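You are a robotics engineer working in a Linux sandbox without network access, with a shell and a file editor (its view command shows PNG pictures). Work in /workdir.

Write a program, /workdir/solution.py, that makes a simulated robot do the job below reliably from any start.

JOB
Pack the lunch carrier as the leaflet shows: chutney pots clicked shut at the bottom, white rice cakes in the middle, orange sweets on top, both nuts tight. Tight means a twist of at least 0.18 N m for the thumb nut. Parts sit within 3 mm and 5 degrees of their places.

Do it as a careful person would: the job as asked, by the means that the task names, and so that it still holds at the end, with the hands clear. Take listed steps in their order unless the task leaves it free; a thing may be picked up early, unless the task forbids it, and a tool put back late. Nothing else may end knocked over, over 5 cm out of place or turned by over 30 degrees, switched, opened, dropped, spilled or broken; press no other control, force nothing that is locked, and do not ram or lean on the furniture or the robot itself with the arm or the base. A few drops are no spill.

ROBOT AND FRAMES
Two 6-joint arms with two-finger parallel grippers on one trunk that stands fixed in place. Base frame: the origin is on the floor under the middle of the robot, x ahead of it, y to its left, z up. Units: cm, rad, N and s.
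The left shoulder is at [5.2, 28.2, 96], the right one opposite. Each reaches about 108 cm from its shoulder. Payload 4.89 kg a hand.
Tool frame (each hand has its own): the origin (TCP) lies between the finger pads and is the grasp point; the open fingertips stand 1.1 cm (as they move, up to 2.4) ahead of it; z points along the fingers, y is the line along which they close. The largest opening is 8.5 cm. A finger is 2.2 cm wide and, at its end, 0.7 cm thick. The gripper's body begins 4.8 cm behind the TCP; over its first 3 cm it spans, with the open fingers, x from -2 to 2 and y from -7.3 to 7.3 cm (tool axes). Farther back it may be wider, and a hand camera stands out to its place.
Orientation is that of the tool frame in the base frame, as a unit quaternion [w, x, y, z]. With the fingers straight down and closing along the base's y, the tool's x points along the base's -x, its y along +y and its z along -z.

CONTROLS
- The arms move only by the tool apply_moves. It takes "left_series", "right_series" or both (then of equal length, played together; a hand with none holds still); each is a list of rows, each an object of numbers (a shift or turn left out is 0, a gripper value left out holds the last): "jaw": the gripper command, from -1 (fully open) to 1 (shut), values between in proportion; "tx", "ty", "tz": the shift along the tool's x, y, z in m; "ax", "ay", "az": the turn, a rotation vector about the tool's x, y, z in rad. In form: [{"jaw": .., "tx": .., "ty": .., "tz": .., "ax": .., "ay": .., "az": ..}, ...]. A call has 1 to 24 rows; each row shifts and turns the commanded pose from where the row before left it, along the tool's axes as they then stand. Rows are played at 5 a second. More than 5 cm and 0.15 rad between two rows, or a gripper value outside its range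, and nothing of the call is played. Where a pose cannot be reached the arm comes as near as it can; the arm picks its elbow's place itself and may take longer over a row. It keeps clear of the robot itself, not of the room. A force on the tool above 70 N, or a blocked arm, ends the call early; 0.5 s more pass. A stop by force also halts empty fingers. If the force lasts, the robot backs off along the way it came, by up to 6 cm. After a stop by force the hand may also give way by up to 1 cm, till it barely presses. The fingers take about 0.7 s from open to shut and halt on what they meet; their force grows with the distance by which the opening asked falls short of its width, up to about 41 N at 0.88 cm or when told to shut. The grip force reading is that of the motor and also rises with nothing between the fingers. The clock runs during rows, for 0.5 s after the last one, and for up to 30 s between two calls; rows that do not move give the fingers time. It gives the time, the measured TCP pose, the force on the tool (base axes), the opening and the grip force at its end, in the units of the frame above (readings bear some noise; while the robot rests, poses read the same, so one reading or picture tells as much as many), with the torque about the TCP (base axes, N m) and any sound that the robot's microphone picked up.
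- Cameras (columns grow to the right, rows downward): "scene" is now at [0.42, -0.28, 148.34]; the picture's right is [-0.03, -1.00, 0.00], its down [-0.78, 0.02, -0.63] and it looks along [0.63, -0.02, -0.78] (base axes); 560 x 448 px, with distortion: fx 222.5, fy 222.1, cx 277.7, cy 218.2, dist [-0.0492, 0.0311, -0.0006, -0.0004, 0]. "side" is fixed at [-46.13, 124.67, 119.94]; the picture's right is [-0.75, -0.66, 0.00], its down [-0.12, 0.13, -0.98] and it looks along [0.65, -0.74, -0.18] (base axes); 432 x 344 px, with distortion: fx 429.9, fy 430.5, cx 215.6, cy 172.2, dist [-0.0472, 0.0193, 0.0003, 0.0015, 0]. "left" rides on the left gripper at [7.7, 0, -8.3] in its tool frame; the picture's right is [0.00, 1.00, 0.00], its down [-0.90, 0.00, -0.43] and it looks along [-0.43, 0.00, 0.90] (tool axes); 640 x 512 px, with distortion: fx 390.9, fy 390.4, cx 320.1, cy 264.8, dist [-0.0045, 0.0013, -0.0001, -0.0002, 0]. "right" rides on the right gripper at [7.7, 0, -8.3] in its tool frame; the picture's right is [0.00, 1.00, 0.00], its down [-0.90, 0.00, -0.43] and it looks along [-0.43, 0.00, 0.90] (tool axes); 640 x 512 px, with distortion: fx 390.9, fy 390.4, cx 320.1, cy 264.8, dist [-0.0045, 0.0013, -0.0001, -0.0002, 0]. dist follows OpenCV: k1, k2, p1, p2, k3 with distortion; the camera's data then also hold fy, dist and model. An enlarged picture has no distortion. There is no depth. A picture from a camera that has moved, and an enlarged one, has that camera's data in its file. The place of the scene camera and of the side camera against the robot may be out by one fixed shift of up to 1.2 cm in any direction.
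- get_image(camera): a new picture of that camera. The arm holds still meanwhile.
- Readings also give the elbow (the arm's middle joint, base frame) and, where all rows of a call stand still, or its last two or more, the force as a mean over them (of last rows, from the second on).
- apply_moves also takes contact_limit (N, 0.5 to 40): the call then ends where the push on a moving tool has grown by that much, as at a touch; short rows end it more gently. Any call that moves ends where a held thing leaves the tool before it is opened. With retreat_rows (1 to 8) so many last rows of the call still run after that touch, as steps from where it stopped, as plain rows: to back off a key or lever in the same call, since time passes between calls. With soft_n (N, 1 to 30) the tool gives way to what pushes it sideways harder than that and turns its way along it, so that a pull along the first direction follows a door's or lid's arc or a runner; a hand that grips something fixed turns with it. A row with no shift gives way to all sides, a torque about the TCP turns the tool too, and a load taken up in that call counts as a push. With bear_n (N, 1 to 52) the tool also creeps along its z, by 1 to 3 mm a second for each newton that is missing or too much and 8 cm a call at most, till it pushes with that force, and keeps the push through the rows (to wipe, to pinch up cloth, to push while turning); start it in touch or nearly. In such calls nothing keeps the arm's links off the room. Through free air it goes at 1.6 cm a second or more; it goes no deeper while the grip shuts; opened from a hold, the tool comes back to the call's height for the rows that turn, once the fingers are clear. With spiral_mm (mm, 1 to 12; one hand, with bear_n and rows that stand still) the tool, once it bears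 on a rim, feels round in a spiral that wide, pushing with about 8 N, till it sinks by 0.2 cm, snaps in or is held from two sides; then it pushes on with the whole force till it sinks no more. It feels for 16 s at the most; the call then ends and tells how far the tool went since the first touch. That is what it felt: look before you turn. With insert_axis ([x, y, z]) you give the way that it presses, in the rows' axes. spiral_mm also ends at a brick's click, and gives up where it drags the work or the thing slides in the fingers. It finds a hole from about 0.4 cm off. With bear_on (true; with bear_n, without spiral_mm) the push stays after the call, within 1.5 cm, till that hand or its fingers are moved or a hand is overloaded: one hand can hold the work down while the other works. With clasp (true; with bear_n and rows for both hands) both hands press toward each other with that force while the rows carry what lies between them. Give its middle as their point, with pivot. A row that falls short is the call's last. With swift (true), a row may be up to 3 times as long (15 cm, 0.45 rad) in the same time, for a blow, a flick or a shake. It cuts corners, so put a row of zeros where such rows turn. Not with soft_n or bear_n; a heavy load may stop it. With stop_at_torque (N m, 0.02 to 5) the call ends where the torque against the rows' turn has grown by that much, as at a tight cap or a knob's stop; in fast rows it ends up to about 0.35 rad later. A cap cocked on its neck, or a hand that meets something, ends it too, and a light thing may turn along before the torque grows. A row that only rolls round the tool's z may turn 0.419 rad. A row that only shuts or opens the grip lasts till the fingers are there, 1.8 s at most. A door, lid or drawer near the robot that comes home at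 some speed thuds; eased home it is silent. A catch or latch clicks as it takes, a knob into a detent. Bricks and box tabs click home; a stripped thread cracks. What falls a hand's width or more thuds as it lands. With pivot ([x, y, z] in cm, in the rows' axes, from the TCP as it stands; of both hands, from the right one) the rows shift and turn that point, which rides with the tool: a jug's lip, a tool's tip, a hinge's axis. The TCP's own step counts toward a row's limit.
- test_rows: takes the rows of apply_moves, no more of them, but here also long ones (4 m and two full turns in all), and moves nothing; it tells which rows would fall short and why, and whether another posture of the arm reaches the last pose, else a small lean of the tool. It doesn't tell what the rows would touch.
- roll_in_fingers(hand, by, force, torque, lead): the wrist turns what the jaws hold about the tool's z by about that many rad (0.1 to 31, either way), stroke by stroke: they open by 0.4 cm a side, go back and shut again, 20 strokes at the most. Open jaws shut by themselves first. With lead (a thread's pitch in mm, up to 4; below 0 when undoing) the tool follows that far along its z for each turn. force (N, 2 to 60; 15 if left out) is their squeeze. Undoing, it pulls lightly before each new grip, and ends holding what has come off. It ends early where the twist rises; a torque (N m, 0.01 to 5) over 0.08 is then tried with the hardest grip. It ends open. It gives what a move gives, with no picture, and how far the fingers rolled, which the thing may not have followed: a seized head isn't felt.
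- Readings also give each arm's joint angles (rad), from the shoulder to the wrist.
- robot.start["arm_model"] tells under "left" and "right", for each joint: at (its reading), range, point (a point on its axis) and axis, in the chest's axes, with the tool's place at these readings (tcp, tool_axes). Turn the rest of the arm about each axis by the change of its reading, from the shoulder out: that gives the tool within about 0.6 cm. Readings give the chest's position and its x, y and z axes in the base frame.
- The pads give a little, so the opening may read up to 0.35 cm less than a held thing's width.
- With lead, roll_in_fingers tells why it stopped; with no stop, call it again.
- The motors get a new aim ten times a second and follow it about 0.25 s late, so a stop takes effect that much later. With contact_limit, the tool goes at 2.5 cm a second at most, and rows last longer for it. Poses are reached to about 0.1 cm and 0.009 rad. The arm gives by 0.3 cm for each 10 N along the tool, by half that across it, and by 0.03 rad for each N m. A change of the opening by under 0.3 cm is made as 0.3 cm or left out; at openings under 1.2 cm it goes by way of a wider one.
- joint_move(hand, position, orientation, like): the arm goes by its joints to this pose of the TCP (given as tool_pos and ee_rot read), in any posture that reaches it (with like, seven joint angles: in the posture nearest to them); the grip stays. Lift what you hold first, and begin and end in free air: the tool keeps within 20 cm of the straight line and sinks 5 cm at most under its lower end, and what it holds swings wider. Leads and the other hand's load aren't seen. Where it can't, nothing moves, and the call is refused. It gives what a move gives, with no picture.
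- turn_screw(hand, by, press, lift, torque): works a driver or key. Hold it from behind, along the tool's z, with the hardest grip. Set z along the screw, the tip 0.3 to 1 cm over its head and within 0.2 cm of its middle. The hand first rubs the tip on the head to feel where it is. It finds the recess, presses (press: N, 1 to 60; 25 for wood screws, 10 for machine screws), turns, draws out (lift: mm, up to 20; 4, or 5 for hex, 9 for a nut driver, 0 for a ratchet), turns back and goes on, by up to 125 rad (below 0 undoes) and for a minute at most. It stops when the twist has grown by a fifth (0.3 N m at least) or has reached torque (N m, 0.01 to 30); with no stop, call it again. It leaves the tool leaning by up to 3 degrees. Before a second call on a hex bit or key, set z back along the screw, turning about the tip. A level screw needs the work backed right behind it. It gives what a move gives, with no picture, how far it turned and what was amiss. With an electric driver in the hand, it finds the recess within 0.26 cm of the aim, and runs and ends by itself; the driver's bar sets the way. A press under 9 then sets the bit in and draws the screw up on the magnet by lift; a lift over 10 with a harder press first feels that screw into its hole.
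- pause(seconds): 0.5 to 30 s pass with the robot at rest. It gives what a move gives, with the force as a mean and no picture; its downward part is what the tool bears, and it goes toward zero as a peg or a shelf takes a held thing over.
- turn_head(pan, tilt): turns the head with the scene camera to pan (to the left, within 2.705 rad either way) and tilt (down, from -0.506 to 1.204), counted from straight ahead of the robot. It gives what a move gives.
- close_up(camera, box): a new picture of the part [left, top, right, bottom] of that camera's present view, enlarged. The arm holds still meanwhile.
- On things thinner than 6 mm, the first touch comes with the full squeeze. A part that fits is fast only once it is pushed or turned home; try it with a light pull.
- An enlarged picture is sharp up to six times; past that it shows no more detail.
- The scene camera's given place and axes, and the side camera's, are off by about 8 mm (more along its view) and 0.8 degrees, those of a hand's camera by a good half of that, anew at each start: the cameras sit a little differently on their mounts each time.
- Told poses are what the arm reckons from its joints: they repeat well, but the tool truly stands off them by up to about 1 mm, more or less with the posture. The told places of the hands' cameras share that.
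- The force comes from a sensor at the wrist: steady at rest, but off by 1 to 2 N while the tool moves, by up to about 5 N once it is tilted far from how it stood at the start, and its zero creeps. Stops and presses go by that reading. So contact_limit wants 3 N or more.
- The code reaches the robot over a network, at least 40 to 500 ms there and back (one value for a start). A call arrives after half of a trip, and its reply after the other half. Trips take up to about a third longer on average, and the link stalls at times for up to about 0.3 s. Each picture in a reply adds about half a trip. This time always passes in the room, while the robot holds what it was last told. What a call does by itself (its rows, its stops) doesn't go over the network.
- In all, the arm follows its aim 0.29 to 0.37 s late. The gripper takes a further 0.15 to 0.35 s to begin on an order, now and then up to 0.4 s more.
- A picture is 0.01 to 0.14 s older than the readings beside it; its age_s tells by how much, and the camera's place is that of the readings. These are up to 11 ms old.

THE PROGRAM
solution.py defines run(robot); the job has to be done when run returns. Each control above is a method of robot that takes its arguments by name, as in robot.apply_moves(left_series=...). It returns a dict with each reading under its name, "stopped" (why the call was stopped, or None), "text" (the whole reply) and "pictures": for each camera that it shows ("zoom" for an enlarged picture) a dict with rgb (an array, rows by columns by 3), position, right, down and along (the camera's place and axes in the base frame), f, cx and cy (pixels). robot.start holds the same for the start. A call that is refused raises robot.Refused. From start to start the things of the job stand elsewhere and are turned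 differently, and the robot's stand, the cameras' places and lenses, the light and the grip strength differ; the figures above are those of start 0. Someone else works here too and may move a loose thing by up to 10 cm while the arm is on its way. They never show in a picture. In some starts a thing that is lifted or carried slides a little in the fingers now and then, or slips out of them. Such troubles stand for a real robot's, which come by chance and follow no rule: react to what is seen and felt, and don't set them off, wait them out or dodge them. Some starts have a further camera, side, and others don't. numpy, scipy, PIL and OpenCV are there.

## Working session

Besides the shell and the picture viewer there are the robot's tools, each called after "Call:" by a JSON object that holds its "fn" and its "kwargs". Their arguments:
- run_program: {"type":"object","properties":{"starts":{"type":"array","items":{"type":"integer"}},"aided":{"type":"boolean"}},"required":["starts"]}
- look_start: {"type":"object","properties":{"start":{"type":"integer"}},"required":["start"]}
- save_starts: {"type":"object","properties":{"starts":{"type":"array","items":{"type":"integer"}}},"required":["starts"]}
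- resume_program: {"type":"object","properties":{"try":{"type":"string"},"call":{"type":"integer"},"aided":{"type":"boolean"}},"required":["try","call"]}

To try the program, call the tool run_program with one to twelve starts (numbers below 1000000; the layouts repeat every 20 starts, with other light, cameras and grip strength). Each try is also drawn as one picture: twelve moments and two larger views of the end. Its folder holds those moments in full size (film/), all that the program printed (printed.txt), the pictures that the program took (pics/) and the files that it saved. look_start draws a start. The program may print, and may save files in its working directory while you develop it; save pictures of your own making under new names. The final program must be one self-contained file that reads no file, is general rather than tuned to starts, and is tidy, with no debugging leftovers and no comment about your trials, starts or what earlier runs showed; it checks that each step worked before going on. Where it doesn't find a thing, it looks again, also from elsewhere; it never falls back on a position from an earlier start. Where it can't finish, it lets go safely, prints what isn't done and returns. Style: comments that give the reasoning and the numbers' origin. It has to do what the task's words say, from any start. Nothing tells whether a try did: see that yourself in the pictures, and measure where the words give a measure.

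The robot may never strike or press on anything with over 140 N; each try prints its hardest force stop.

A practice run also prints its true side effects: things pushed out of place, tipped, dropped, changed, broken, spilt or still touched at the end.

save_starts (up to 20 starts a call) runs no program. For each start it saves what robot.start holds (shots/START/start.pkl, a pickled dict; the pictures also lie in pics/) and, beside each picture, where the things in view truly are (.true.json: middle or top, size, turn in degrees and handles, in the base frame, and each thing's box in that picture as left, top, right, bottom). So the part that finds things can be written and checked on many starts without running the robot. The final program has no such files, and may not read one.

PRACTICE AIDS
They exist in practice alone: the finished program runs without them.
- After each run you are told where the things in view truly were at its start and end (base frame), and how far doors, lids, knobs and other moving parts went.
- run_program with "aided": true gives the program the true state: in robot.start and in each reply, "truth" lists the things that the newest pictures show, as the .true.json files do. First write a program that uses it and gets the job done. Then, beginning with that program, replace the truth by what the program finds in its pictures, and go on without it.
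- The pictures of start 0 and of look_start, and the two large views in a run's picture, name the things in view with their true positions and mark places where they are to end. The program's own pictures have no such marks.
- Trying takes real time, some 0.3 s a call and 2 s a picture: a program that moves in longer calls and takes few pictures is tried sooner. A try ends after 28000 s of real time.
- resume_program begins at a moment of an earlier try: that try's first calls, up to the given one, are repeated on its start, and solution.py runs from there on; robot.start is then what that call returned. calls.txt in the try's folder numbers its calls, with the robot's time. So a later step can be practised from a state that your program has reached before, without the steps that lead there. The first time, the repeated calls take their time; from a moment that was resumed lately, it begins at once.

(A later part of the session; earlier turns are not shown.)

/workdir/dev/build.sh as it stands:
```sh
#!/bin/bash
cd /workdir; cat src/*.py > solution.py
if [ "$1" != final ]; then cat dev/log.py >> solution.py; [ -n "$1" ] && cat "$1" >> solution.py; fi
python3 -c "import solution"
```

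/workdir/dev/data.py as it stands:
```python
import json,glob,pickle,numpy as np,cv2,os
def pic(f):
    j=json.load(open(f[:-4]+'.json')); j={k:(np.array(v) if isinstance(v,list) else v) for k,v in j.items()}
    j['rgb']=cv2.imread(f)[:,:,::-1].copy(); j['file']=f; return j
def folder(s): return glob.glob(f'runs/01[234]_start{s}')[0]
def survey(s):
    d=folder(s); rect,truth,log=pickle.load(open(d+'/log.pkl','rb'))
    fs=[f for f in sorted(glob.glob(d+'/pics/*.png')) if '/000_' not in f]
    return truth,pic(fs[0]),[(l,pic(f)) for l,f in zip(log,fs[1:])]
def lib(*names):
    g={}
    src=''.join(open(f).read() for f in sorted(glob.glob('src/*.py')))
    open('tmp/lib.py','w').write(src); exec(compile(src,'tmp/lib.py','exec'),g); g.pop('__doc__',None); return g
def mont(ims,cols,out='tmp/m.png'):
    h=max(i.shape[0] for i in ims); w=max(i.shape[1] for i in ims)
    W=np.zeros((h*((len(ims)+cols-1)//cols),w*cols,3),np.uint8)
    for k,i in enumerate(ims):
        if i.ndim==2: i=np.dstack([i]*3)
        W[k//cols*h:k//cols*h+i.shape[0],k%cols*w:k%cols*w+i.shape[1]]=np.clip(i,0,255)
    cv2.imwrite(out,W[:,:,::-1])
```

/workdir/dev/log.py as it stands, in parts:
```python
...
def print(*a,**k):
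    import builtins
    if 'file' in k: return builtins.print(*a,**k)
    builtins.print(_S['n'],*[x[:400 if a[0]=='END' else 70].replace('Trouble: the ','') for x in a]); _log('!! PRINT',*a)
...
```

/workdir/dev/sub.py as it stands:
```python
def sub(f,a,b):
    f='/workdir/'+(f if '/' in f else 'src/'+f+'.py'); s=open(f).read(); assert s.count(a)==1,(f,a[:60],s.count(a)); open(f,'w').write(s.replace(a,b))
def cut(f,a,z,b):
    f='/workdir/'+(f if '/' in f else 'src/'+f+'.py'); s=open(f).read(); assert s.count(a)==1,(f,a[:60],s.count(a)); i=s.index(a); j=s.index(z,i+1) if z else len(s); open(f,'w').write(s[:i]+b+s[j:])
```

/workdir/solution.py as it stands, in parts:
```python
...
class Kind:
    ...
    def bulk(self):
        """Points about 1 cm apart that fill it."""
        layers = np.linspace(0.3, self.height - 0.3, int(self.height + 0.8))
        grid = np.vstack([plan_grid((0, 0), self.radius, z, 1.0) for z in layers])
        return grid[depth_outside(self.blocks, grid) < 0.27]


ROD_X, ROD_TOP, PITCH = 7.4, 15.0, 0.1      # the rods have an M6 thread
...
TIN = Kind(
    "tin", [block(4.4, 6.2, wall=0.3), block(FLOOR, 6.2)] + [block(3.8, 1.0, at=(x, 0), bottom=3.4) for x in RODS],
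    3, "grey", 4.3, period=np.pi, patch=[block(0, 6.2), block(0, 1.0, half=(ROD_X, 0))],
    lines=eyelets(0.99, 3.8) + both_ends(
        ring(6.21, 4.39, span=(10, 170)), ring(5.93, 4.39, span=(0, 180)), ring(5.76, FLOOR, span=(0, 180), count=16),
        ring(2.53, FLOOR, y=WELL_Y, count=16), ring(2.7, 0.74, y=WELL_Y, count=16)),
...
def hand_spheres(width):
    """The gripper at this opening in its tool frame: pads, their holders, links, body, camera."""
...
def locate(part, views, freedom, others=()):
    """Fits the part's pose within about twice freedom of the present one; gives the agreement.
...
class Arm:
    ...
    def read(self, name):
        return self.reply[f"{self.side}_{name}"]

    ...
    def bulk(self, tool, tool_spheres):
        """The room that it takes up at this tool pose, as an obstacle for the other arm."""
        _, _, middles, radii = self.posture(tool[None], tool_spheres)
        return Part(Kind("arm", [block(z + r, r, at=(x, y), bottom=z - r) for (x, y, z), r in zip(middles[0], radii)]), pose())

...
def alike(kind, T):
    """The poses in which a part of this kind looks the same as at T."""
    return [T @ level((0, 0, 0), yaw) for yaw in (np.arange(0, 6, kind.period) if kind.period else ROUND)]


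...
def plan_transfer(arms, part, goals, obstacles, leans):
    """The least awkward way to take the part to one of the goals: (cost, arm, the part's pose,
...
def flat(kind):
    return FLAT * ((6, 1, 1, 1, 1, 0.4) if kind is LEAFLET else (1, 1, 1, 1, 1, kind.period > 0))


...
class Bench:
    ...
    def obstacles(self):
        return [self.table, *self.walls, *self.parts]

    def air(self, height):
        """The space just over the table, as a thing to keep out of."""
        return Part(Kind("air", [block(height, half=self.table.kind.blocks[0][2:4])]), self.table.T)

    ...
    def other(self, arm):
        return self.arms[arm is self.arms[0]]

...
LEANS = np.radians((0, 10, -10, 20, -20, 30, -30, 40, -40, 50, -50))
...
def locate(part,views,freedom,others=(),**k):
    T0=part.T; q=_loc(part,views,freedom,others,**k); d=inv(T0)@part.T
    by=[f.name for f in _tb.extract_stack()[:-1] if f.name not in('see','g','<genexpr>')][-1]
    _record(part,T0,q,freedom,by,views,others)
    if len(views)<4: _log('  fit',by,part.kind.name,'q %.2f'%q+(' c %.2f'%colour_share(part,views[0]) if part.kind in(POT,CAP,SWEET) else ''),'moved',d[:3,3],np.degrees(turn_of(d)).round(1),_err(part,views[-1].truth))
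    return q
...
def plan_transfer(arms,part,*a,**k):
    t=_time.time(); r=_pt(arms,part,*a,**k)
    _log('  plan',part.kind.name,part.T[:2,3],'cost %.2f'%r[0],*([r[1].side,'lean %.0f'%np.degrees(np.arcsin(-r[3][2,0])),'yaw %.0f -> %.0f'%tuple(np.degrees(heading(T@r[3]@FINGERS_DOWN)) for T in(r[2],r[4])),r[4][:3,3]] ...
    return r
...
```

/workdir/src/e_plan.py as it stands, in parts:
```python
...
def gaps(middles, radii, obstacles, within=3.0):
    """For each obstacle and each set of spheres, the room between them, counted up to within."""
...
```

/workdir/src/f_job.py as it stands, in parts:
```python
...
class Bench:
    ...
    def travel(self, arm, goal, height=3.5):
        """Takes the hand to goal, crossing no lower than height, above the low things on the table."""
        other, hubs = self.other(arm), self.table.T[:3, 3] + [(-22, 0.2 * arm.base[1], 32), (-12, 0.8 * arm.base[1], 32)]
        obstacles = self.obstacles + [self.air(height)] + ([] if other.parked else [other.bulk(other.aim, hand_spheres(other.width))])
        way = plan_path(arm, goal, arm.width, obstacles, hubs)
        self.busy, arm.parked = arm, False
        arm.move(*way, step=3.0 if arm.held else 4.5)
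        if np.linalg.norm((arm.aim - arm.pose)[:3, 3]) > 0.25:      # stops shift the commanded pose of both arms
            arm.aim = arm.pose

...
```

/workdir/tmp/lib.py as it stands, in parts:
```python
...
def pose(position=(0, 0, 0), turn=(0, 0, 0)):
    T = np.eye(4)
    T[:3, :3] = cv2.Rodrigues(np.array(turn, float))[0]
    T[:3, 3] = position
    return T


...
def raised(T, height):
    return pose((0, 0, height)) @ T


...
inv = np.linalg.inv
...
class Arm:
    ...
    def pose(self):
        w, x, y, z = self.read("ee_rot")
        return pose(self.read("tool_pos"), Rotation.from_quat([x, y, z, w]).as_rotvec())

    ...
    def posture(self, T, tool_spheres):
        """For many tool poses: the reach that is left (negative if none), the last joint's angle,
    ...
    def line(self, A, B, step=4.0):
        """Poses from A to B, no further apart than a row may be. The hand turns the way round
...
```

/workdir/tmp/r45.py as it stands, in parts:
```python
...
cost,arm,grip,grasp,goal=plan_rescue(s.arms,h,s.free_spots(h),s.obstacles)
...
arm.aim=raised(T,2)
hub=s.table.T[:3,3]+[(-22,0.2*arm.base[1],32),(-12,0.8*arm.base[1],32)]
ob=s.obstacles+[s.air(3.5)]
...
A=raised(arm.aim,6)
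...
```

```bash
cd /workdir && cat >> tmp/r45.py <<'E'
print('***')
Gl=raised(goal@inv(arm.held_at),5.5)
for up in (0,2,4,6,9,12,16,20,25):
    X=raised(Gl,up); spare,_,m,r=arm.posture(X[None],sp); g=gaps(m,r,ob,3.)[:,0]; print(up,spare,[(o.kind.name,round(float(x),2)) for o,x in zip(ob,g) if x<2])
B=raised(Gl,6)
for X in arm.line(pose(hub[1]-A[:3,3])@A,pose(hub[1]-B[:3,3])@B,3)+arm.line(pose(hub[1]-B[:3,3])@B,B,4):
    spare,_,m,r=arm.posture(X[None],sp); g=gaps(m,r,ob,3.)[:,0]; print(X[:3,3],spare,[(o.kind.name,round(float(x),2)) for o,x in zip(ob,g) if x<2])
E
OMP_NUM_THREADS=1 python3 tmp/r45.py | sed -n '/\*\*\*/,$p'; grep -n -A12 "Where a stop has left" src/e_plan.py
```

```text
***
0 [27.84] [('air', 1.35)]
2 [27.25] []
4 [26.6] []
6 [25.88] []
9 [24.68] []
12 [23.35] []
16 [21.4] []
20 [19.25] []
25 [16.32] []
[ 63.5   34.09 106.01] [14.65] [('wall', 1.49)]
[ 63.5   34.09 106.01] [14.56] [('wall', 0.89)]
[ 63.5   34.09 106.01] [14.57] [('wall', 0.37)]
[ 63.5   34.09 106.01] [14.69] [('wall', -0.11)]
[ 62.22  31.73 104.87] [16.15] [('wall', 1.96)]
[ 60.93  29.36 103.74] [17.52] []
[ 59.65  27.   102.6 ] [18.81] []
[ 58.36  24.63 101.47] [20.01] []
[ 57.08  22.27 100.34] [21.11] []
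[55.79 19.9  99.2 ] [22.11] []
[54.51 17.54 98.07] [23.] []
[53.22 15.17 96.93] [23.78] []
[51.94 12.81 95.8 ] [24.45] []
[50.65 10.44 94.67] [24.99] []
[49.37  8.08 93.53] [25.42] []
[48.08  5.71 92.4 ] [25.71] []
[46.8   3.35 91.26] [25.88] []
187:    # Where a stop has left the hand nearer to something than planned, it may leave as near.
188-    for margin, detour in itertools.product((1.5, 0.7, 0.25, -0.5), ((), *hubs[:, None])):
189-        ends = [[raised(T, up) for up in (0, 2, 4, 6, 9, 12, 16, 20, 25)] for T in (arm.aim, goal)]
190-        ends = [list(itertools.compress(poses, clear(poses, margin))) for poses in ends]
191-        for up, over in sorted(itertools.product(*ends), key=lambda pair: pair[0][2, 3] + pair[1][2, 3]):
192-            way = [up, *(pose(hub - T[:3, 3]) @ T for hub in detour for T in (up, over)), over]
193-            if clear([T for A, B in zip(way, way[1:]) for T in arm.line(A, B, max(margin, 0.7))], margin).all():
194-                return way + [goal]
195-    raise Trouble(f"no clear way for the {arm.side} arm")
```

```bash
cd /workdir && sed -i 's/(-12, 0.8 \* arm.base\[1\], 32)/(-18, 0.65 * arm.base[1], 32)/' src/f_job.py && sed -i 's/(-12,0.8\*/(-18,0.65*/' tmp/r45.py && OMP_NUM_THREADS=1 python3 tmp/r45.py | sed -n 8,24p; time dev/both.sh dev/fake.py | cut -c1-150 | tail -24
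```

```text
 [ 0.    0.    0.    1.  ]]
[77.39  6.3  86.16]
[ 57.5   27.79 106.01]
[ 57.5   27.79 106.01]
[46.8   3.35 85.26]
[46.8   3.35 85.26]
[77.39  6.3  80.16] -47.0 [0.23 1.6 ] [0.51]
[77.39  6.3  82.16] -47.0 [0.43 1.6 ] [0.51]
[77.39  6.3  84.16] -47.0 [0.64 1.6 ] [0.51]
[77.39  6.3  86.16] -47.0 [1.36 1.65] [0.51]
[75.73  8.09 87.82] -47.0 [1.15 2.07] [0.53]
[74.07  9.88 89.47] -47.0 [1.56 1.64] [0.54]
[72.41 11.67 91.12] -47.0 [3.05 1.75] [0.55]
[70.76 13.46 92.78] -47.0 [5.05 1.83] [0.57]
[69.1  15.25 94.43] -47.0 [7.41 2.38] [0.59]
[67.44 17.05 96.09] -47.0 [9. 4.] [0.6]
[65.79 18.84 97.74] -47.0 [9.   6.14] [0.62]
0 [4, 4]|tin R0 0.2|pot R0 1.4|pot R0 1.2|lid R0 2.5|lid R0 2.8|*hand L0 1.0|tin L0 0.2|cake R0 2.0|cake R0 2.0|tin L0 0.2|swee R0 2.0|swee R0 2.1|lid
1 [4, 4]|tin L0 0.2|pot R0 1.2|pot R0 1.5|lid R0 2.6|lid R10 2.8|*hand L0 0.4|tin L0 0.2|cake R0 2.0|cake R0 2.0|tin L0 0.2|swee R0 1.5|*swee R40 4.9|
2 [4, 4]|tin R0 0.2|pot R0 1.3|pot R0 1.6|lid L0 2.4|lid R0 2.5|*hand L0 0.3|tin L0 0.2|cake R0 2.0|cake R0 2.0|tin L0 0.2|swee R0 1.5|swee R0 1.7|lid
3 [4, 4]|tin L0 0.2|pot R0 1.3|pot R0 1.9|lid R0 2.3|lid R0 2.5|tin L0 0.2|cake R0 2.0|cake R0 2.2|tin L0 0.2|swee R0 1.5|swee R10 4.6|lid R0 0.5|hand
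4 [4, 4]|tin L0 0.2|pot L0 1.3|pot R0 1.2|lid R0 2.4|lid R0 2.5|*hand L0 0.1|tin L0 0.2|cake R0 2.0|cake R0 2.1|tin L0 0.2|swee R0 1.5|swee R0 1.5|lid
5 [4, 4]|tin L0 0.2|pot R0 1.5|pot R0 1.8|lid R0 2.4|lid R0 2.3|*hand L0 1.8|tin L0 0.2|cake R0 2.0|cake R0 2.0|tin L0 0.2|swee R0 1.5|swee R-10 2.9|l
6 [4, 4]|tin L0 0.2|pot R0 1.3|pot R0 1.3|lid R0 2.4|lid R0 2.5|*hand L0 0.0|tin L0 0.2|cake R0 2.0|cake R0 2.2|tin L0 0.2|swee R0 1.6|swee R0 1.6|lid
7 [4, 4]|tin R0 0.2|pot R0 1.3|pot R0 1.7|lid R0 2.4|lid R0 2.8|*hand L0 0.7|tin L0 0.2|cake R0 2.0|cake R0 2.0|tin L0 0.2|swee R0 2.0|swee R10 3.3|li
8 [4, 4]|tin L0 0.2|pot R0 1.3|pot R0 1.7|lid R0 2.6|lid R0 2.8|*hand L0 0.8|tin L0 0.2|cake R0 2.0|cake R0 2.0|tin L0 0.2|swee R0 1.5|swee R0 1.5|lid
9 [4, 4]|tin L0 0.2|pot R0 1.3|pot R0 1.6|lid R0 2.4|lid R0 2.9|*hand L0 0.2|tin L0 0.2|cake R0 2.0|cake R0 2.0|tin L0 0.2|swee R0 1.5|swee R-10 3.3|l
10 [4, 4]|tin R0 0.2|pot R0 1.3|pot R0 1.3|lid R0 2.3|lid L10 3.2|*hand L0 0.1|tin L0 0.2|cake R0 2.0|cake R0 2.0|tin L0 0.2|swee R0 1.5|swee R0 1.5|l
11 [4, 4]|tin L0 0.2|pot R0 1.3|pot R0 1.7|lid R0 2.6|lid R20 3.6|tin L0 0.2|cake R0 2.0|cake R0 2.0|tin L0 0.2|swee R0 1.5|swee R10 3.4|*lid R40 3.8|
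12 [4, 4]|tin L0 0.2|pot R0 1.5|pot R0 1.7|lid R0 2.4|lid R0 2.4|*hand L0 0.2|tin L0 0.2|cake R0 2.0|cake R0 2.0|tin L0 0.2|swee R0 1.5|swee R10 3.7|l
13 [4, 4]|tin L0 0.2|pot R0 1.3|pot R0 1.5|lid L0 2.4|lid R0 2.5|*hand L0 0.1|tin L0 0.2|cake R0 2.0|cake R0 2.0|tin L0 0.2|swee R0 1.6|swee R10 3.1|l
14 [4, 4]|tin L0 0.2|pot R0 2.1|pot R0 2.1|lid L0 2.4|lid R0 2.4|*hand L0 0.0|tin L0 0.2|cake R0 2.0|cake R0 2.0|tin L0 0.2|swee R0 1.5|swee R0 1.9|li
15 [4, 4]|*hand L0 0.2|tin L0 0.2|pot R0 1.5|pot R0 1.2|lid R0 2.3|lid R0 2.7|tin L0 0.2|cake R0 2.0|cake R0 2.0|tin L0 0.2|swee R10 3.0|swee R10 4.1|
16 [4, 4]|tin L0 0.2|pot R0 1.5|pot R0 1.6|lid R0 2.3|lid R0 2.6|*hand L0 0.6|tin L0 0.2|cake R0 2.0|cake R0 2.1|tin L0 0.2|swee R0 2.1|swee R0 2.2|li
17 [3, 3]|tin L0 0.2|pot R0 1.4|pot R0 1.3|lid R0 2.4|lid R20 3.8|*hand L0 0.4|tin L0 0.2|cake R0 2.0|cake R0 2.0|tin L0 0.2|swee R0 1.5|swee R10 3.2|
18 [4, 4]|tin L0 0.2|pot R0 1.3|pot R0 1.3|lid R0 2.4|lid R0 2.7|*hand L0 0.3|tin L0 0.2|cake R0 2.0|cake R0 2.0|tin L0 0.2|swee R0 2.6|swee R10 3.1|l
19 [4, 4]|tin L0 0.2|pot R0 1.2|pot R0 1.3|lid R0 2.4|lid R0 2.3|*hand L0 0.1|tin L0 0.2|cake R0 2.0|cake R0 2.0|tin L0 0.2|swee R0 2.8|swee R10 3.4|l
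real	0m47.019s
user	1m29.779s
sys	0m0.286s
```

```bash
cd /workdir && grep -ci -E "trouble|error" tmp/a.txt tmp/b.txt; dev/build.sh final && wc solution.py && python3 - <<'E'
import ast,re,collections
src=open('/workdir/solution.py').read(); t=ast.parse(src)
names=[n.name for n in ast.walk(t) if isinstance(n,(ast.FunctionDef,ast.ClassDef))]+[x.id for n in t.body if isinstance(n,ast.Assign) for g in n.targets for x in ast.walk(g) if isinstance(x,ast.Name)]
names+=[n.attr for n in ast.walk(t) if isinstance(n,ast.Attribute) and isinstance(n.ctx,ast.Store)]
used=collections.Counter([n.id for n in ast.walk(t) if isinstance(n,ast.Name) and isinstance(n.ctx,ast.Load)]+[n.attr for n in ast.walk(t) if isinstance(n,ast.Attribute) and isinstance(n.ctx,ast.Load)])
print('unused',{n for n in names if not used[n]})
for f in ast.walk(t):
    if isinstance(f,ast.FunctionDef):
        L={n.id for n in ast.walk(f) if isinstance(n,ast.Name) and isinstance(n.ctx,ast.Load)}
        S={n.id for n in ast.walk(f) if isinstance(n,ast.Name) and isinstance(n.ctx,ast.Store)}|{a.arg for a in f.args.args}
        if S-L-{'_','self'}: print(f.name,S-L-{'_','self'})
print([ (i+1,len(l)) for i,l in enumerate(src.splitlines()) if len(l)>130])
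E
```

```text
tmp/a.txt:0
tmp/b.txt:0
 1751 11782 92729 solution.py
unused {'run'}
[(590, 137), (1008, 132), (1119, 134), (1359, 132), (1421, 136)]
```

```bash
cd /workdir && cat > tmp/e.py <<'E'
import sys; sys.path.insert(0,'dev')
from sub import sub
sub('c_vsearch','''        self.sides = np.column_stack([np.sqrt(k * (300 - k)) * np.cos(2.4 * k), np.sqrt(k * (300 - k)) * np.sin(2.4 * k), k - 150]) / 150
''','''        spiral = np.sqrt(k * (300 - k)) * np.exp(2.4j * k)      # the golden angle spreads them evenly
        self.sides = np.column_stack([spiral.real, spiral.imag, k - 150]) / 150
''')
sub('e_plan','''                      for yaw in np.radians((-30, -15, 0, 15, 30)) for lean in np.radians((20, 35, 45, 55)) for roll in (0, np.pi)])''','''                      for yaw in np.radians((-30, -15, 0, 15, 30)) for lean in np.radians((20, 35, 45, 55))
                      for roll in (0, np.pi)])''')
sub('f_job','''        obstacles = self.obstacles + [self.air(height)] + ([] if other.parked else [other.bulk(other.aim, hand_spheres(other.width))])
''','''        obstacles = self.obstacles + [self.air(height)]
        if not other.parked:
            obstacles.append(other.bulk(other.aim, hand_spheres(other.width)))
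''')
sub('g_pack','''        agreed, fit = max((locate(firm, views, play * flat(part.kind), others), firm),
                          (locate(slid, views, IN_HAND.get(part.kind, (0.06, 0.04, 0.3, 0, 0, 0)), others) - 0.07, slid), key=first)
''','''        slide = IN_HAND.get(part.kind, (0.06, 0.04, 0.3, 0, 0, 0))
        agreed, fit = max((locate(firm, views, play * flat(part.kind), others), firm),
                          (locate(slid, views, slide, others) - 0.07, slid), key=first)
''')
sub('g_pack','''                later = plan_transfer(self.arms, part, alike(part.kind, raised(full.T, ROD_TOP + 3)), self.obstacles + [full], LEANS)[0]
''','''                goals = alike(part.kind, raised(full.T, ROD_TOP + 3))
                later = plan_transfer(self.arms, part, goals, self.obstacles + [full], LEANS)[0]
''')
sub('g_pack','''IN_HAND = {TIN''','''# How far a part may slide and turn in the fingers, along and about its own axes.
IN_HAND = {TIN''')
E
python3 tmp/e.py && dev/build.sh final && OMP_NUM_THREADS=1 python3 dev/fake.py 5 | cut -c1-400 && tail -8 solution.py
```

```text
5 [4, 4]|tin L0 0.2|pot R0 1.5|pot R0 1.8|lid R0 2.4|lid R0 2.3|*hand L0 1.8|tin L0 0.2|cake R0 2.0|cake R0 2.0|tin L0 0.2|swee R0 1.5|swee R-10 2.9|lid R0 1.1|hand L0 0.1|nut L0 0.9|Hr 0.1 55d|Hl 0.1 55d|nut L0 1.3|Hr 0.1 55u|Hl inf 20d|Hr 0.1 55u|Hl inf 20d|Hr 0.1 55d|Hl 0.1 55d rows 3092 4s
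                print(f"The {arm.side} hand could not be drawn back: {trouble}.")


def run(robot):
    packer = Packer(robot)
    packer.pack()
    packer.stand_back()
    print(f"Not done: {', '.join(packer.undone())}." if packer.undone() else "The carrier is packed.")
```

Call:
{"fn": "run_program", "kwargs": {"starts": [60,61,62,63,64,65,66,67,68,69]}}

```text
start 60: the program ran to its end; ended at 1480 s after 848 calls; force stops 0; side effects: none; picture: runs/051_start60/film.png
truly, at the start (base frame, cm): carrier frame middle [72.5, -3.2, 81.5], turned -44.0 degrees; lunch tin middle [58.4, -14.7, 76.2], turned 44.0 degrees; lunch tin middle [45.0, -0.1, 76.2], turned -42.0 degrees; lunch tin middle [58.4, 11.1, 76.2], turned -41.0 degrees; carrier lid middle [96.8, -18.9, 75.2], turned -46.0 degrees; carrier handle middle [78.7, 4.2, 76.6], turned -43.0 degrees; chutney pot middle [75.0, -27.2, 75.7], turned -43.0 degrees; rice cake middle [77.8, -32.8, 75.6], turned 138.0 degrees; sweet ball middle [79.2, -43.6, 75.6], turned 32.0 degrees; chutney pot middle [77.4, -21.5, 75.7], turned 138.0 degrees; rice cake middle [83.2, -26.8, 75.6], turned 138.0 degrees; sweet ball middle [90.2, -32.8, 76.0], turned -122.0 degrees; pot lid middle [83.3, -13.0, 74.6], turned 128.0 degrees; thumb nut middle [66.0, 26.7, 74.9], turned -93.0 degrees; pot lid middle [88.9, -7.6, 74.6], turned 161.0 degrees; thumb nut middle [65.8, 18.8, 74.9], turned 71.0 degrees
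truly, at the end (base frame, cm): carrier frame middle [72.6, -3.2, 81.5], turned -44.0 degrees; lunch tin middle [72.7, -3.1, 76.8], turned -44.0 degrees; lunch tin middle [72.6, -3.1, 80.9], turned -44.0 degrees; lunch tin middle [72.6, -3.2, 85.0], turned -44.0 degrees; carrier lid middle [72.6, -3.1, 88.0], turned -44.0 degrees; carrier handle middle [72.7, -3.1, 90.2], turned -44.0 degrees; chutney pot middle [70.6, -5.2, 76.3], turned 53.0 degrees; rice cake middle [70.5, -5.2, 80.3], turned 174.0 degrees; sweet ball middle [70.5, -5.3, 84.8], turned 28.0 degrees; chutney pot middle [74.8, -1.0, 76.3], turned -97.0 degrees; rice cake middle [74.7, -0.9, 80.3], turned 174.0 degrees; thumb nut middle [67.3, 2.0, 88.9], turned -177.0 degrees; pot lid middle [70.6, -5.2, 77.4], turned 127.0 degrees; thumb nut middle [77.9, -8.3, 88.9], turned -39.0 degrees; light switch rocker middle [69.6, 48.4, 119.3], turned to 7.0 degrees (shut -7.0, open 7.0)
truly, parts that move: light switch rocker turns from -7 (shut) to 7 (open) degrees: 7 at the start, 7 to 7 on the way, 7 at the end
Trouble: the thumb nut is not in its place.
The carrier is packed.

start 61: the program ran to its end; ended at 1549 s after 868 calls; force stops 0; side effects: none; picture: runs/051_start61/film.png
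truly, at the start (base frame, cm): carrier frame middle [71.9, -3.5, 81.5], turned -41.0 degrees; lunch tin middle [60.6, -15.0, 76.2], turned -41.0 degrees; lunch tin middle [44.8, 0.5, 76.2], turned -52.0 degrees; lunch tin middle [58.7, 11.0, 76.2], turned -52.0 degrees; carrier lid middle [95.3, -20.3, 75.2], turned -39.0 degrees; carrier handle middle [79.2, 3.6, 76.6], turned -52.0 degrees; chutney pot middle [71.4, -25.2, 75.7], turned 106.0 degrees; rice cake middle [75.9, -33.6, 75.6], turned 130.0 degrees; sweet ball middle [84.0, -37.0, 76.0], turned -160.0 degrees; chutney pot middle [79.0, -21.3, 75.7], turned -166.0 degrees; rice cake middle [82.0, -28.5, 75.6], turned 130.0 degrees; sweet ball middle [93.6, -37.7, 75.6], turned 79.0 degrees; pot lid middle [82.1, -13.1, 74.6], turned 151.0 degrees; thumb nut middle [67.7, 20.3, 74.9], turned -21.0 degrees; pot lid middle [89.3, -7.4, 74.6], turned 137.0 degrees; thumb nut middle [70.3, 14.1, 74.9], turned 79.0 degrees
truly, at the end (base frame, cm): carrier frame middle [72.0, -3.5, 81.5], turned -42.0 degrees; lunch tin middle [72.1, -3.4, 76.8], turned -42.0 degrees; lunch tin middle [72.0, -3.4, 80.9], turned -41.0 degrees; lunch tin middle [72.1, -3.4, 85.0], turned -42.0 degrees; carrier lid middle [72.1, -3.4, 88.0], turned -42.0 degrees; carrier handle middle [72.1, -3.4, 90.2], turned -42.0 degrees; chutney pot middle [74.1, -1.0, 76.3], turned -156.0 degrees; rice cake middle [74.0, -1.1, 80.3], turned 169.0 degrees; sweet ball middle [74.0, -1.1, 84.8], turned -102.0 degrees; chutney pot middle [70.0, -5.6, 76.3], turned -158.0 degrees; rice cake middle [70.1, -5.7, 80.3], turned 127.0 degrees; thumb nut middle [77.6, -8.4, 88.9], turned -60.0 degrees; thumb nut middle [66.5, 1.4, 88.9], turned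 -55.0 degrees; light switch rocker middle [69.6, 48.4, 119.3], turned to 7.0 degrees (shut -7.0, open 7.0)
truly, parts that move: light switch rocker turns from -7 (shut) to 7 (open) degrees: 7 at the start, 7 to 7 on the way, 7 at the end
The carrier is packed.

start 62: the program ran to its end; ended at 1688 s after 919 calls; force stops 0; side effects: none; picture: runs/051_start62/film.png
truly, at the start (base frame, cm): carrier frame middle [69.1, 6.7, 81.5], turned -43.0 degrees; lunch tin middle [55.4, -3.5, 76.2], turned 46.0 degrees; lunch tin middle [40.2, 9.8, 76.2], turned -14.0 degrees; lunch tin middle [57.5, 22.5, 76.2], turned -49.0 degrees; carrier lid middle [92.4, -8.2, 75.2], turned -47.0 degrees; carrier handle middle [76.4, 14.1, 76.6], turned -44.0 degrees; chutney pot middle [66.5, -17.6, 75.7], turned 21.0 degrees; rice cake middle [73.9, -22.8, 75.6], turned -38.0 degrees; sweet ball middle [82.9, -24.8, 76.0], turned -148.0 degrees; chutney pot middle [73.3, -12.9, 75.7], turned 140.0 degrees; rice cake middle [79.4, -18.0, 75.6], turned 140.0 degrees; sweet ball middle [62.5, -23.5, 75.6], turned -16.0 degrees; pot lid middle [79.4, -2.5, 74.6], turned 136.0 degrees; thumb nut middle [73.7, 40.3, 74.9], turned 163.0 degrees; pot lid middle [84.1, 3.4, 74.6], turned 137.0 degrees; thumb nut middle [72.3, 31.3, 74.9], turned 163.0 degrees
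truly, at the end (base frame, cm): carrier frame middle [69.2, 6.7, 81.5], turned -43.0 degrees; lunch tin middle [69.3, 6.8, 76.8], turned 137.0 degrees; lunch tin middle [69.2, 6.8, 80.9], turned -43.0 degrees; lunch tin middle [69.2, 6.7, 85.0], turned -43.0 degrees; carrier lid middle [69.2, 6.8, 88.0], turned -43.0 degrees; carrier handle middle [69.2, 6.7, 90.2], turned -43.0 degrees; chutney pot middle [67.2, 4.6, 76.3], turned 18.0 degrees; rice cake middle [71.2, 9.0, 80.3], turned -11.0 degrees; sweet ball middle [71.2, 8.9, 84.8], turned -102.0 degrees; chutney pot middle [71.3, 9.0, 76.3], turned -173.0 degrees; rice cake middle [67.1, 4.6, 80.3], turned 107.0 degrees; sweet ball middle [67.2, 4.6, 84.8], turned -19.0 degrees; pot lid middle [67.2, 4.6, 77.4], turned -168.0 degrees; thumb nut middle [63.8, 11.8, 88.9], turned 165.0 degrees; pot lid middle [71.3, 9.0, 77.4], turned 104.0 degrees; thumb nut middle [74.6, 1.7, 88.9], turned -17.0 degrees
Trouble: the tin is not where it was.
Trouble: the thumb nut is not in its place.
The carrier is packed.

start 63: the program ran to its end; ended at 1779 s after 894 calls; force stops 0; side effects: none; picture: runs/051_start63/film.png
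truly, at the start (base frame, cm): carrier frame middle [66.8, -4.6, 81.5], turned -46.0 degrees; lunch tin middle [53.9, -14.4, 76.2], turned -56.0 degrees; lunch tin middle [38.8, -0.3, 76.2], turned -49.0 degrees; lunch tin middle [49.4, 10.9, 76.2], turned -47.0 degrees; carrier lid middle [90.4, -20.1, 75.2], turned -53.0 degrees; carrier handle middle [71.6, 7.0, 76.6], turned -46.0 degrees; chutney pot middle [64.3, -29.0, 75.7], turned 138.0 degrees; rice cake middle [70.2, -34.3, 75.6], turned 138.0 degrees; sweet ball middle [75.2, -38.6, 76.0], turned -55.0 degrees; chutney pot middle [68.8, -21.2, 75.7], turned 89.0 degrees; rice cake middle [75.5, -28.4, 75.6], turned 138.0 degrees; sweet ball middle [83.8, -33.0, 76.0], turned 82.0 degrees; pot lid middle [77.6, -13.3, 74.6], turned 129.0 degrees; thumb nut middle [65.9, 25.3, 74.9], turned 146.0 degrees; pot lid middle [83.4, -6.6, 74.6], turned 138.0 degrees; thumb nut middle [54.8, 21.7, 74.9], turned 12.0 degrees
truly, at the end (base frame, cm): carrier frame middle [66.8, -4.5, 81.5], turned -47.0 degrees; lunch tin middle [66.7, -4.5, 80.9], turned -47.0 degrees; lunch tin middle [66.8, -4.5, 76.8], turned -47.0 degrees; lunch tin middle [66.8, -4.5, 85.0], turned -47.0 degrees; carrier lid middle [66.8, -4.5, 88.0], turned -46.0 degrees; carrier handle middle [66.8, -4.6, 90.2], turned -47.0 degrees; chutney pot middle [69.0, -2.5, 76.3], turned -172.0 degrees; sweet ball middle [64.6, -6.5, 84.8], turned 115.0 degrees; pot lid middle [64.6, -6.4, 77.4], turned -171.0 degrees; thumb nut middle [61.7, 0.9, 88.9], turned -53.0 degrees; pot lid middle [69.0, -2.5, 77.4], turned 142.0 degrees; thumb nut middle [71.9, -9.9, 88.9], turned -46.0 degrees; light switch rocker middle [62.5, 48.4, 119.3],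 turned to 7.0 degrees (shut -7.0, open 7.0)
truly, parts that move: light switch rocker turns from -7 (shut) to 7 (open) degrees: 7 at the start, 7 to 7 on the way, 7 at the end
Trouble: the tin is not where it was.
Trouble: the chutney pot has slipped out.
Trouble: the pot lid has slipped out.
The carrier is packed.

start 64: the program ran to its end; ended at 1746 s after 871 calls; force stops 0; side effects: none; picture: runs/051_start64/film.png
truly, at the start (base frame, cm): carrier frame middle [65.1, 2.8, 81.5], turned -45.0 degrees; lunch tin middle [53.8, -9.0, 76.2], turned -44.0 degrees; lunch tin middle [40.1, 3.5, 76.2], turned -45.0 degrees; lunch tin middle [52.6, 17.3, 76.2], turned -43.0 degrees; carrier lid middle [90.5, -14.5, 75.2], turned -43.0 degrees; carrier handle middle [74.4, 11.5, 76.6], turned -42.0 degrees; chutney pot middle [65.6, -20.5, 75.7], turned -127.0 degrees; rice cake middle [69.5, -25.6, 75.6], turned 131.0 degrees; sweet ball middle [74.7, -31.5, 76.0], turned 131.0 degrees; chutney pot middle [70.4, -14.4, 75.7], turned 131.0 degrees; rice cake middle [76.6, -21.8, 75.6], turned 127.0 degrees; sweet ball middle [80.8, -26.3, 76.0], turned 131.0 degrees; pot lid middle [76.5, -4.7, 74.6], turned -26.0 degrees; thumb nut middle [55.7, 32.0, 74.9], turned -56.0 degrees; pot lid middle [81.9, 0.2, 74.6], turned 128.0 degrees; thumb nut middle [63.4, 30.1, 74.9], turned 44.0 degrees
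truly, at the end (base frame, cm): carrier frame middle [65.1, 2.9, 81.5], turned -45.0 degrees; lunch tin middle [65.0, 2.9, 76.8], turned -45.0 degrees; lunch tin middle [65.0, 2.9, 80.9], turned -46.0 degrees; lunch tin middle [65.0, 2.8, 85.0], turned -45.0 degrees; carrier lid middle [65.0, 2.9, 88.0], turned -45.0 degrees; carrier handle middle [65.1, 2.8, 90.2], turned -45.0 degrees; chutney pot middle [67.2, 5.1, 76.3], turned -2.0 degrees; rice cake middle [67.1, 4.9, 80.3], turned -178.0 degrees; sweet ball middle [67.1, 5.0, 84.8], turned -174.0 degrees; chutney pot middle [63.0, 0.8, 76.3], turned -174.0 degrees; rice cake middle [62.9, 0.8, 80.3], turned -179.0 degrees; sweet ball middle [62.9, 0.7, 84.8], turned -174.0 degrees; pot lid middle [63.0, 0.8, 77.4], turned -1.0 degrees; thumb nut middle [70.3, -2.4, 88.9], turned -124.0 degrees; pot lid middle [67.2, 5.1, 77.4], turned 98.0 degrees; thumb nut middle [59.8, 8.1, 88.9], turned 1.0 degrees
Trouble: the rice cake has slipped out.
The carrier is packed.

start 65: the program ran to its end; ended at 1992 s after 977 calls; force stops 0; side effects: none; picture: runs/051_start65/film.png
truly, at the start (base frame, cm): carrier frame middle [68.5, 1.7, 81.5], turned -42.0 degrees; lunch tin middle [57.6, -12.9, 76.2], turned -43.0 degrees; lunch tin middle [38.8, 4.9, 76.2], turned 12.0 degrees; lunch tin middle [54.2, 16.8, 76.2], turned 140.0 degrees; carrier lid middle [92.6, -16.3, 75.2], turned -45.0 degrees; carrier handle middle [76.2, 6.9, 76.6], turned -45.0 degrees; chutney pot middle [66.5, -28.5, 75.7], turned -169.0 degrees; rice cake middle [72.9, -31.6, 75.6], turned 132.0 degrees; sweet ball middle [78.2, -37.4, 76.0], turned 132.0 degrees; chutney pot middle [75.1, -18.8,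 75.7], turned 80.0 degrees; rice cake middle [78.8, -26.2, 75.6], turned 132.0 degrees; sweet ball middle [85.3, -31.2, 76.0], turned 29.0 degrees; pot lid middle [79.2, -9.8, 74.6], turned 151.0 degrees; thumb nut middle [67.2, 30.8, 74.9], turned -21.0 degrees; pot lid middle [84.0, -4.2, 74.6], turned 122.0 degrees; thumb nut middle [63.0, 26.8, 74.9], turned 117.0 degrees
truly, at the end (base frame, cm): carrier frame middle [68.7, 1.5, 81.5], turned -42.0 degrees; lunch tin middle [68.7, 1.5, 76.8], turned -42.0 degrees; lunch tin middle [68.7, 1.5, 85.0], turned -42.0 degrees; lunch tin middle [68.7, 1.5, 80.9], turned 138.0 degrees; carrier lid middle [68.7, 1.5, 88.0], turned -42.0 degrees; carrier handle middle [68.7, 1.5, 90.2], turned -42.0 degrees; chutney pot middle [70.8, 3.7, 76.3], turned -71.0 degrees; rice cake middle [66.7, -0.7, 80.3], turned 178.0 degrees; sweet ball middle [70.7, 3.9, 84.8], turned -170.0 degrees; chutney pot middle [66.8, -0.5, 76.3], turned 88.0 degrees; rice cake middle [70.7, 3.7, 80.3], turned 175.0 degrees; sweet ball middle [66.8, -0.7, 84.8], turned 7.0 degrees; thumb nut middle [63.2, 6.4, 88.9], turned 135.0 degrees; thumb nut middle [74.3, -3.5, 88.9], turned 22.0 degrees; light switch rocker middle [66.1, 51.9, 119.3], turned to 7.0 degrees (shut -7.0, open 7.0)
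truly, parts that move: light switch rocker turns from -7 (shut) to 7 (open) degrees: 7 at the start, 7 to 7 on the way, 7 at the end
Trouble: the tin does not go down.
Trouble: the rice cake has slipped out.
The carrier is packed.

start 66: the program ran to its end; ended at 1553 s after 863 calls; force stops 0; side effects: none; picture: runs/051_start66/film.png
truly, at the start (base frame, cm): carrier frame middle [63.8, -4.0, 81.5], turned -50.0 degrees; lunch tin middle [54.5, -17.8, 76.2], turned -50.0 degrees; lunch tin middle [36.8, -0.2, 76.2], turned -28.0 degrees; lunch tin middle [49.4, 10.4, 76.2], turned -46.0 degrees; carrier lid middle [89.6, -19.5, 75.2], turned -51.0 degrees; carrier handle middle [73.0, 4.1, 76.6], turned -43.0 degrees; chutney pot middle [67.0, -29.2, 75.7], turned 109.0 degrees; rice cake middle [72.0, -34.1, 75.6], turned 135.0 degrees; sweet ball middle [76.5, -39.3, 76.0], turned -2.0 degrees; chutney pot middle [72.2, -22.8, 75.7], turned 135.0 degrees; rice cake middle [77.7, -28.4, 75.6], turned 135.0 degrees; sweet ball middle [83.3, -34.1, 76.0], turned 135.0 degrees; pot lid middle [75.4, -13.1, 74.6], turned 137.0 degrees; thumb nut middle [52.1, 21.7, 74.9], turned 177.0 degrees; pot lid middle [81.2, -7.0, 74.6], turned 36.0 degrees; thumb nut middle [58.9, 19.9, 74.9], turned -156.0 degrees
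truly, at the end (base frame, cm): carrier frame middle [63.9, -4.0, 81.5], turned -50.0 degrees; lunch tin middle [63.8, -4.0, 76.8], turned -50.0 degrees; lunch tin middle [63.9, -4.0, 80.9], turned -50.0 degrees; lunch tin middle [63.9, -4.0, 85.0], turned -50.0 degrees; carrier lid middle [63.9, -4.0, 88.0], turned -50.0 degrees; carrier handle middle [64.0, -4.0, 90.2], turned -50.0 degrees; chutney pot middle [66.3, -2.0, 76.3], turned 149.0 degrees; rice cake middle [61.6, -5.9, 80.3], turned 175.0 degrees; sweet ball middle [66.2, -2.1, 84.8], turned 28.0 degrees; chutney pot middle [61.7, -5.9, 76.3], turned -175.0 degrees; rice cake middle [66.3, -2.1, 80.3], turned 165.0 degrees; sweet ball middle [61.7, -6.0, 84.8], turned -175.0 degrees; pot lid middle [61.7, -5.9, 77.4], turned 158.0 degrees; thumb nut middle [59.1, 1.6, 88.9], turned 91.0 degrees; pot lid middle [66.2, -2.0, 77.4], turned -4.0 degrees; thumb nut middle [68.6, -9.7, 88.9], turned 145.0 degrees
Trouble: the rice cake has slipped out.
The carrier is packed.

start 67: the program ran to its end; ended at 1507 s after 860 calls; force stops 0; side effects: none; picture: runs/051_start67/film.png
truly, at the start (base frame, cm): carrier frame middle [71.1, -3.8, 81.5], turned -45.0 degrees; lunch tin middle [60.1, -17.1, 76.2], turned -134.0 degrees; lunch tin middle [41.5, -1.6, 76.2], turned 116.0 degrees; lunch tin middle [54.9, 9.0, 76.2], turned -47.0 degrees; carrier lid middle [97.0, -20.5, 75.2], turned -46.0 degrees; carrier handle middle [77.7, 3.5, 76.6], turned -45.0 degrees; chutney pot middle [72.6, -28.8, 75.7], turned 135.0 degrees; rice cake middle [78.2, -34.4, 75.6], turned 135.0 degrees; sweet ball middle [90.9, -35.8, 76.0], turned 8.0 degrees; chutney pot middle [80.3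, -21.9, 75.7], turned 153.0 degrees; rice cake middle [83.9, -28.8, 75.6], turned 135.0 degrees; sweet ball middle [72.3, -38.4, 75.6], turned 106.0 degrees; pot lid middle [82.9, -14.3, 74.6], turned 128.0 degrees; thumb nut middle [75.2, 20.8, 74.9], turned 112.0 degrees; pot lid middle [89.1, -8.0, 74.6], turned 147.0 degrees; thumb nut middle [63.0, 17.6, 74.9], turned 109.0 degrees
truly, at the end (base frame, cm): carrier frame middle [71.1, -3.8, 81.5], turned -45.0 degrees; lunch tin middle [71.2, -3.7, 76.8], turned 135.0 degrees; lunch tin middle [71.1, -3.8, 80.9], turned 135.0 degrees; lunch tin middle [71.1, -3.8, 85.0], turned -45.0 degrees; carrier lid middle [71.2, -3.8, 88.0], turned -45.0 degrees; carrier handle middle [71.1, -3.8, 90.2], turned -45.0 degrees; chutney pot middle [73.3, -1.5, 76.3], turned -170.0 degrees; rice cake middle [69.0, -5.9, 80.3], turned 171.0 degrees; chutney pot middle [69.2, -5.7, 76.3], turned -113.0 degrees; rice cake middle [73.3, -1.7, 80.3], turned 170.0 degrees; sweet ball middle [73.2, -1.6, 84.8], turned 111.0 degrees; pot lid middle [73.3, -1.5, 77.4], turned 153.0 degrees; thumb nut middle [65.9, 1.5, 88.9], turned 78.0 degrees; pot lid middle [69.2, -5.7, 77.4], turned 142.0 degrees; thumb nut middle [76.3, -9.0, 88.9], turned 0.0 degrees; light switch rocker middle [69.6, 48.4, 119.3], turned to 7.0 degrees (shut -7.0, open 7.0)
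truly, parts that move: light switch rocker turns from -7 (shut) to 7 (open) degrees: 7 at the start, 7 to 7 on the way, 7 at the end
Trouble: the rice cake has slipped out.
The carrier is packed.

start 68: the program ran to its end; ended at 1764 s after 968 calls; force stops 0; side effects: none; picture: runs/051_start68/film.png
truly, at the start (base frame, cm): carrier frame middle [72.4, -3.0, 81.5], turned -43.0 degrees; lunch tin middle [62.2, -15.9, 76.2], turned -49.0 degrees; lunch tin middle [48.3, -2.0, 76.2], turned -49.0 degrees; lunch tin middle [57.5, 10.7, 76.2], turned -43.0 degrees; carrier lid middle [96.3, -22.4, 75.2], turned -40.0 degrees; carrier handle middle [79.8, 3.4, 76.6], turned -45.0 degrees; chutney pot middle [68.7, -28.6, 75.7], turned 82.0 degrees; rice cake middle [76.7, -34.9, 75.6], turned 133.0 degrees; sweet ball middle [82.1, -40.7, 76.0], turned 133.0 degrees; chutney pot middle [77.2, -23.6, 75.7], turned 133.0 degrees; rice cake middle [82.6, -29.4, 75.6], turned 133.0 degrees; sweet ball middle [87.9, -35.2, 76.0], turned 133.0 degrees; pot lid middle [82.9, -11.6, 74.6], turned 149.0 degrees; thumb nut middle [66.9, 21.8, 74.9], turned -125.0 degrees; pot lid middle [88.6, -7.6, 74.6], turned 131.0 degrees; thumb nut middle [69.1, 13.7, 74.9], turned 107.0 degrees
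truly, at the end (base frame, cm): carrier frame middle [72.5, -3.0, 81.5], turned -43.0 degrees; lunch tin middle [72.6, -2.9, 76.8], turned -43.0 degrees; lunch tin middle [72.5, -2.9, 80.9], turned -43.0 degrees; lunch tin middle [72.6, -3.0, 85.0], turned -43.0 degrees; carrier lid middle [72.5, -2.9, 88.0], turned -42.0 degrees; carrier handle middle [72.5, -3.0, 90.2], turned -42.0 degrees; chutney pot middle [70.7, -5.2, 76.3], turned 86.0 degrees; rice cake middle [74.5, -0.6, 80.3], turned 180.0 degrees; sweet ball middle [70.5, -5.2, 84.8], turned -170.0 degrees; chutney pot middle [74.7, -0.6, 76.3], turned -170.0 degrees; rice cake middle [70.5, -5.1, 80.3], turned 176.0 degrees; sweet ball middle [74.5, -0.7, 84.8], turned -170.0 degrees; pot lid middle [74.7, -0.6, 77.4], turned -164.0 degrees; thumb nut middle [67.1, 2.0, 88.9], turned 160.0 degrees; pot lid middle [70.6, -5.2, 77.5], turned 119.0 degrees; thumb nut middle [78.0, -8.0, 88.9], turned 10.0 degrees
Trouble: the fingers missed the rice cake.
Trouble: the rice cake has slipped out.
Trouble: the rice cake has slipped out.
The carrier is packed.

start 69: the program ran to its end; ended at 1480 s after 835 calls; force stops 0; side effects: none; picture: runs/051_start69/film.png
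truly, at the start (base frame, cm): carrier frame middle [70.8, -5.0, 81.5], turned -52.0 degrees; lunch tin middle [57.5, -18.3, 76.2], turned 151.0 degrees; lunch tin middle [44.5, -0.9, 76.2], turned -48.0 degrees; lunch tin middle [56.4, 9.7, 76.2], turned -42.0 degrees; carrier lid middle [95.6, -19.4, 75.2], turned -43.0 degrees; carrier handle middle [75.8, 4.2, 76.6], turned -42.0 degrees; chutney pot middle [71.5, -29.2, 75.7], turned 142.0 degrees; rice cake middle [77.8, -34.1, 75.6], turned 142.0 degrees; sweet ball middle [79.7, -44.4, 75.6], turned -107.0 degrees; chutney pot middle [75.1, -21.5, 75.7], turned -146.0 degrees; rice cake middle [82.7, -27.7, 75.6], turned 142.0 degrees; sweet ball middle [88.9, -32.6, 76.0], turned 142.0 degrees; pot lid middle [85.1, -11.0, 74.6], turned 129.0 degrees; thumb nut middle [70.2, 24.7, 74.9], turned -12.0 degrees; pot lid middle [87.4, -3.5, 74.6], turned -139.0 degrees; thumb nut middle [65.3, 15.7, 74.9], turned 126.0 degrees
truly, at the end (base frame, cm): carrier frame middle [70.8, -5.0, 81.5], turned -53.0 degrees; lunch tin middle [70.8, -4.9, 80.9], turned 128.0 degrees; lunch tin middle [70.8, -4.9, 76.8], turned -52.0 degrees; lunch tin middle [70.8, -4.9, 85.0], turned -53.0 degrees; carrier lid middle [70.8, -5.0, 88.0], turned -52.0 degrees; carrier handle middle [70.8, -4.9, 90.2], turned -54.0 degrees; chutney pot middle [73.2, -3.1, 76.3], turned 180.0 degrees; rice cake middle [73.1, -3.1, 80.3], turned 160.0 degrees; sweet ball middle [68.4, -6.8, 84.8], turned -129.0 degrees; chutney pot middle [68.5, -6.7, 76.3], turned -68.0 degrees; rice cake middle [68.5, -6.8, 80.3], turned 169.0 degrees; sweet ball middle [73.2, -3.1, 84.8], turned 180.0 degrees; thumb nut middle [66.4, 0.9, 88.9],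 turned -48.0 degrees; thumb nut middle [75.3, -10.9, 88.9], turned 18.0 degrees; light switch rocker middle [69.6, 48.4, 119.3], turned to 7.0 degrees (shut -7.0, open 7.0)
truly, parts that move: light switch rocker turns from -7 (shut) to 7 (open) degrees: 7 at the start, 7 to 7 on the way, 7 at the end
Trouble: the tin is not where it was.
The carrier is packed.
```

```bash
cd /workdir && grep -h -c slipped runs/050_start*/printed.txt | tr '\n' ' '; grep -H -i -E "slipped|missed" runs/04*/printed.txt runs/050*/printed.txt | cut -c1-100; ls runs/051_start68 runs/051_start68/film; ls runs/051_start68/pics/*.png | wc -l; head -3 runs/051_start68/calls.txt
```

```text
0 0 0 0 0 0 0 1 0 0 0 2 runs/040_start22/printed.txt:52 tin has slipped out.
runs/040_start22/printed.txt:349 tin has slipped out.
runs/040_start22/printed.txt:576 thumb nut has slipped out.
runs/040_start23/printed.txt:82 chutney pot has slipped out.
runs/040_start26/printed.txt:207 handle has slipped out.
runs/040_start27/printed.txt:337 rice cake has slipped out.
runs/040_start32/printed.txt:295 rice cake has slipped out.
runs/050_start37/printed.txt:259 fingers missed the rice cake.
runs/050_start47/printed.txt:61 tin has slipped out.
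runs/050_start55/printed.txt:83 tin has slipped out.
runs/050_start55/printed.txt:146 chutney pot has slipped out.
runs/051_start68:
calls.txt
film
film.png
pics
printed.txt
solution.py

runs/051_start68/film:
00_0s.png
01_49s.png
02_119s.png
03_193s.png
04_271s.png
05_423s.png
06_582s.png
07_851s.png
08_996s.png
09_1228s.png
10_1436s.png
11_1764s.png
172
1 1.2 s turn_head
2 1.4 s get_image
3 4.3 s apply_moves
```

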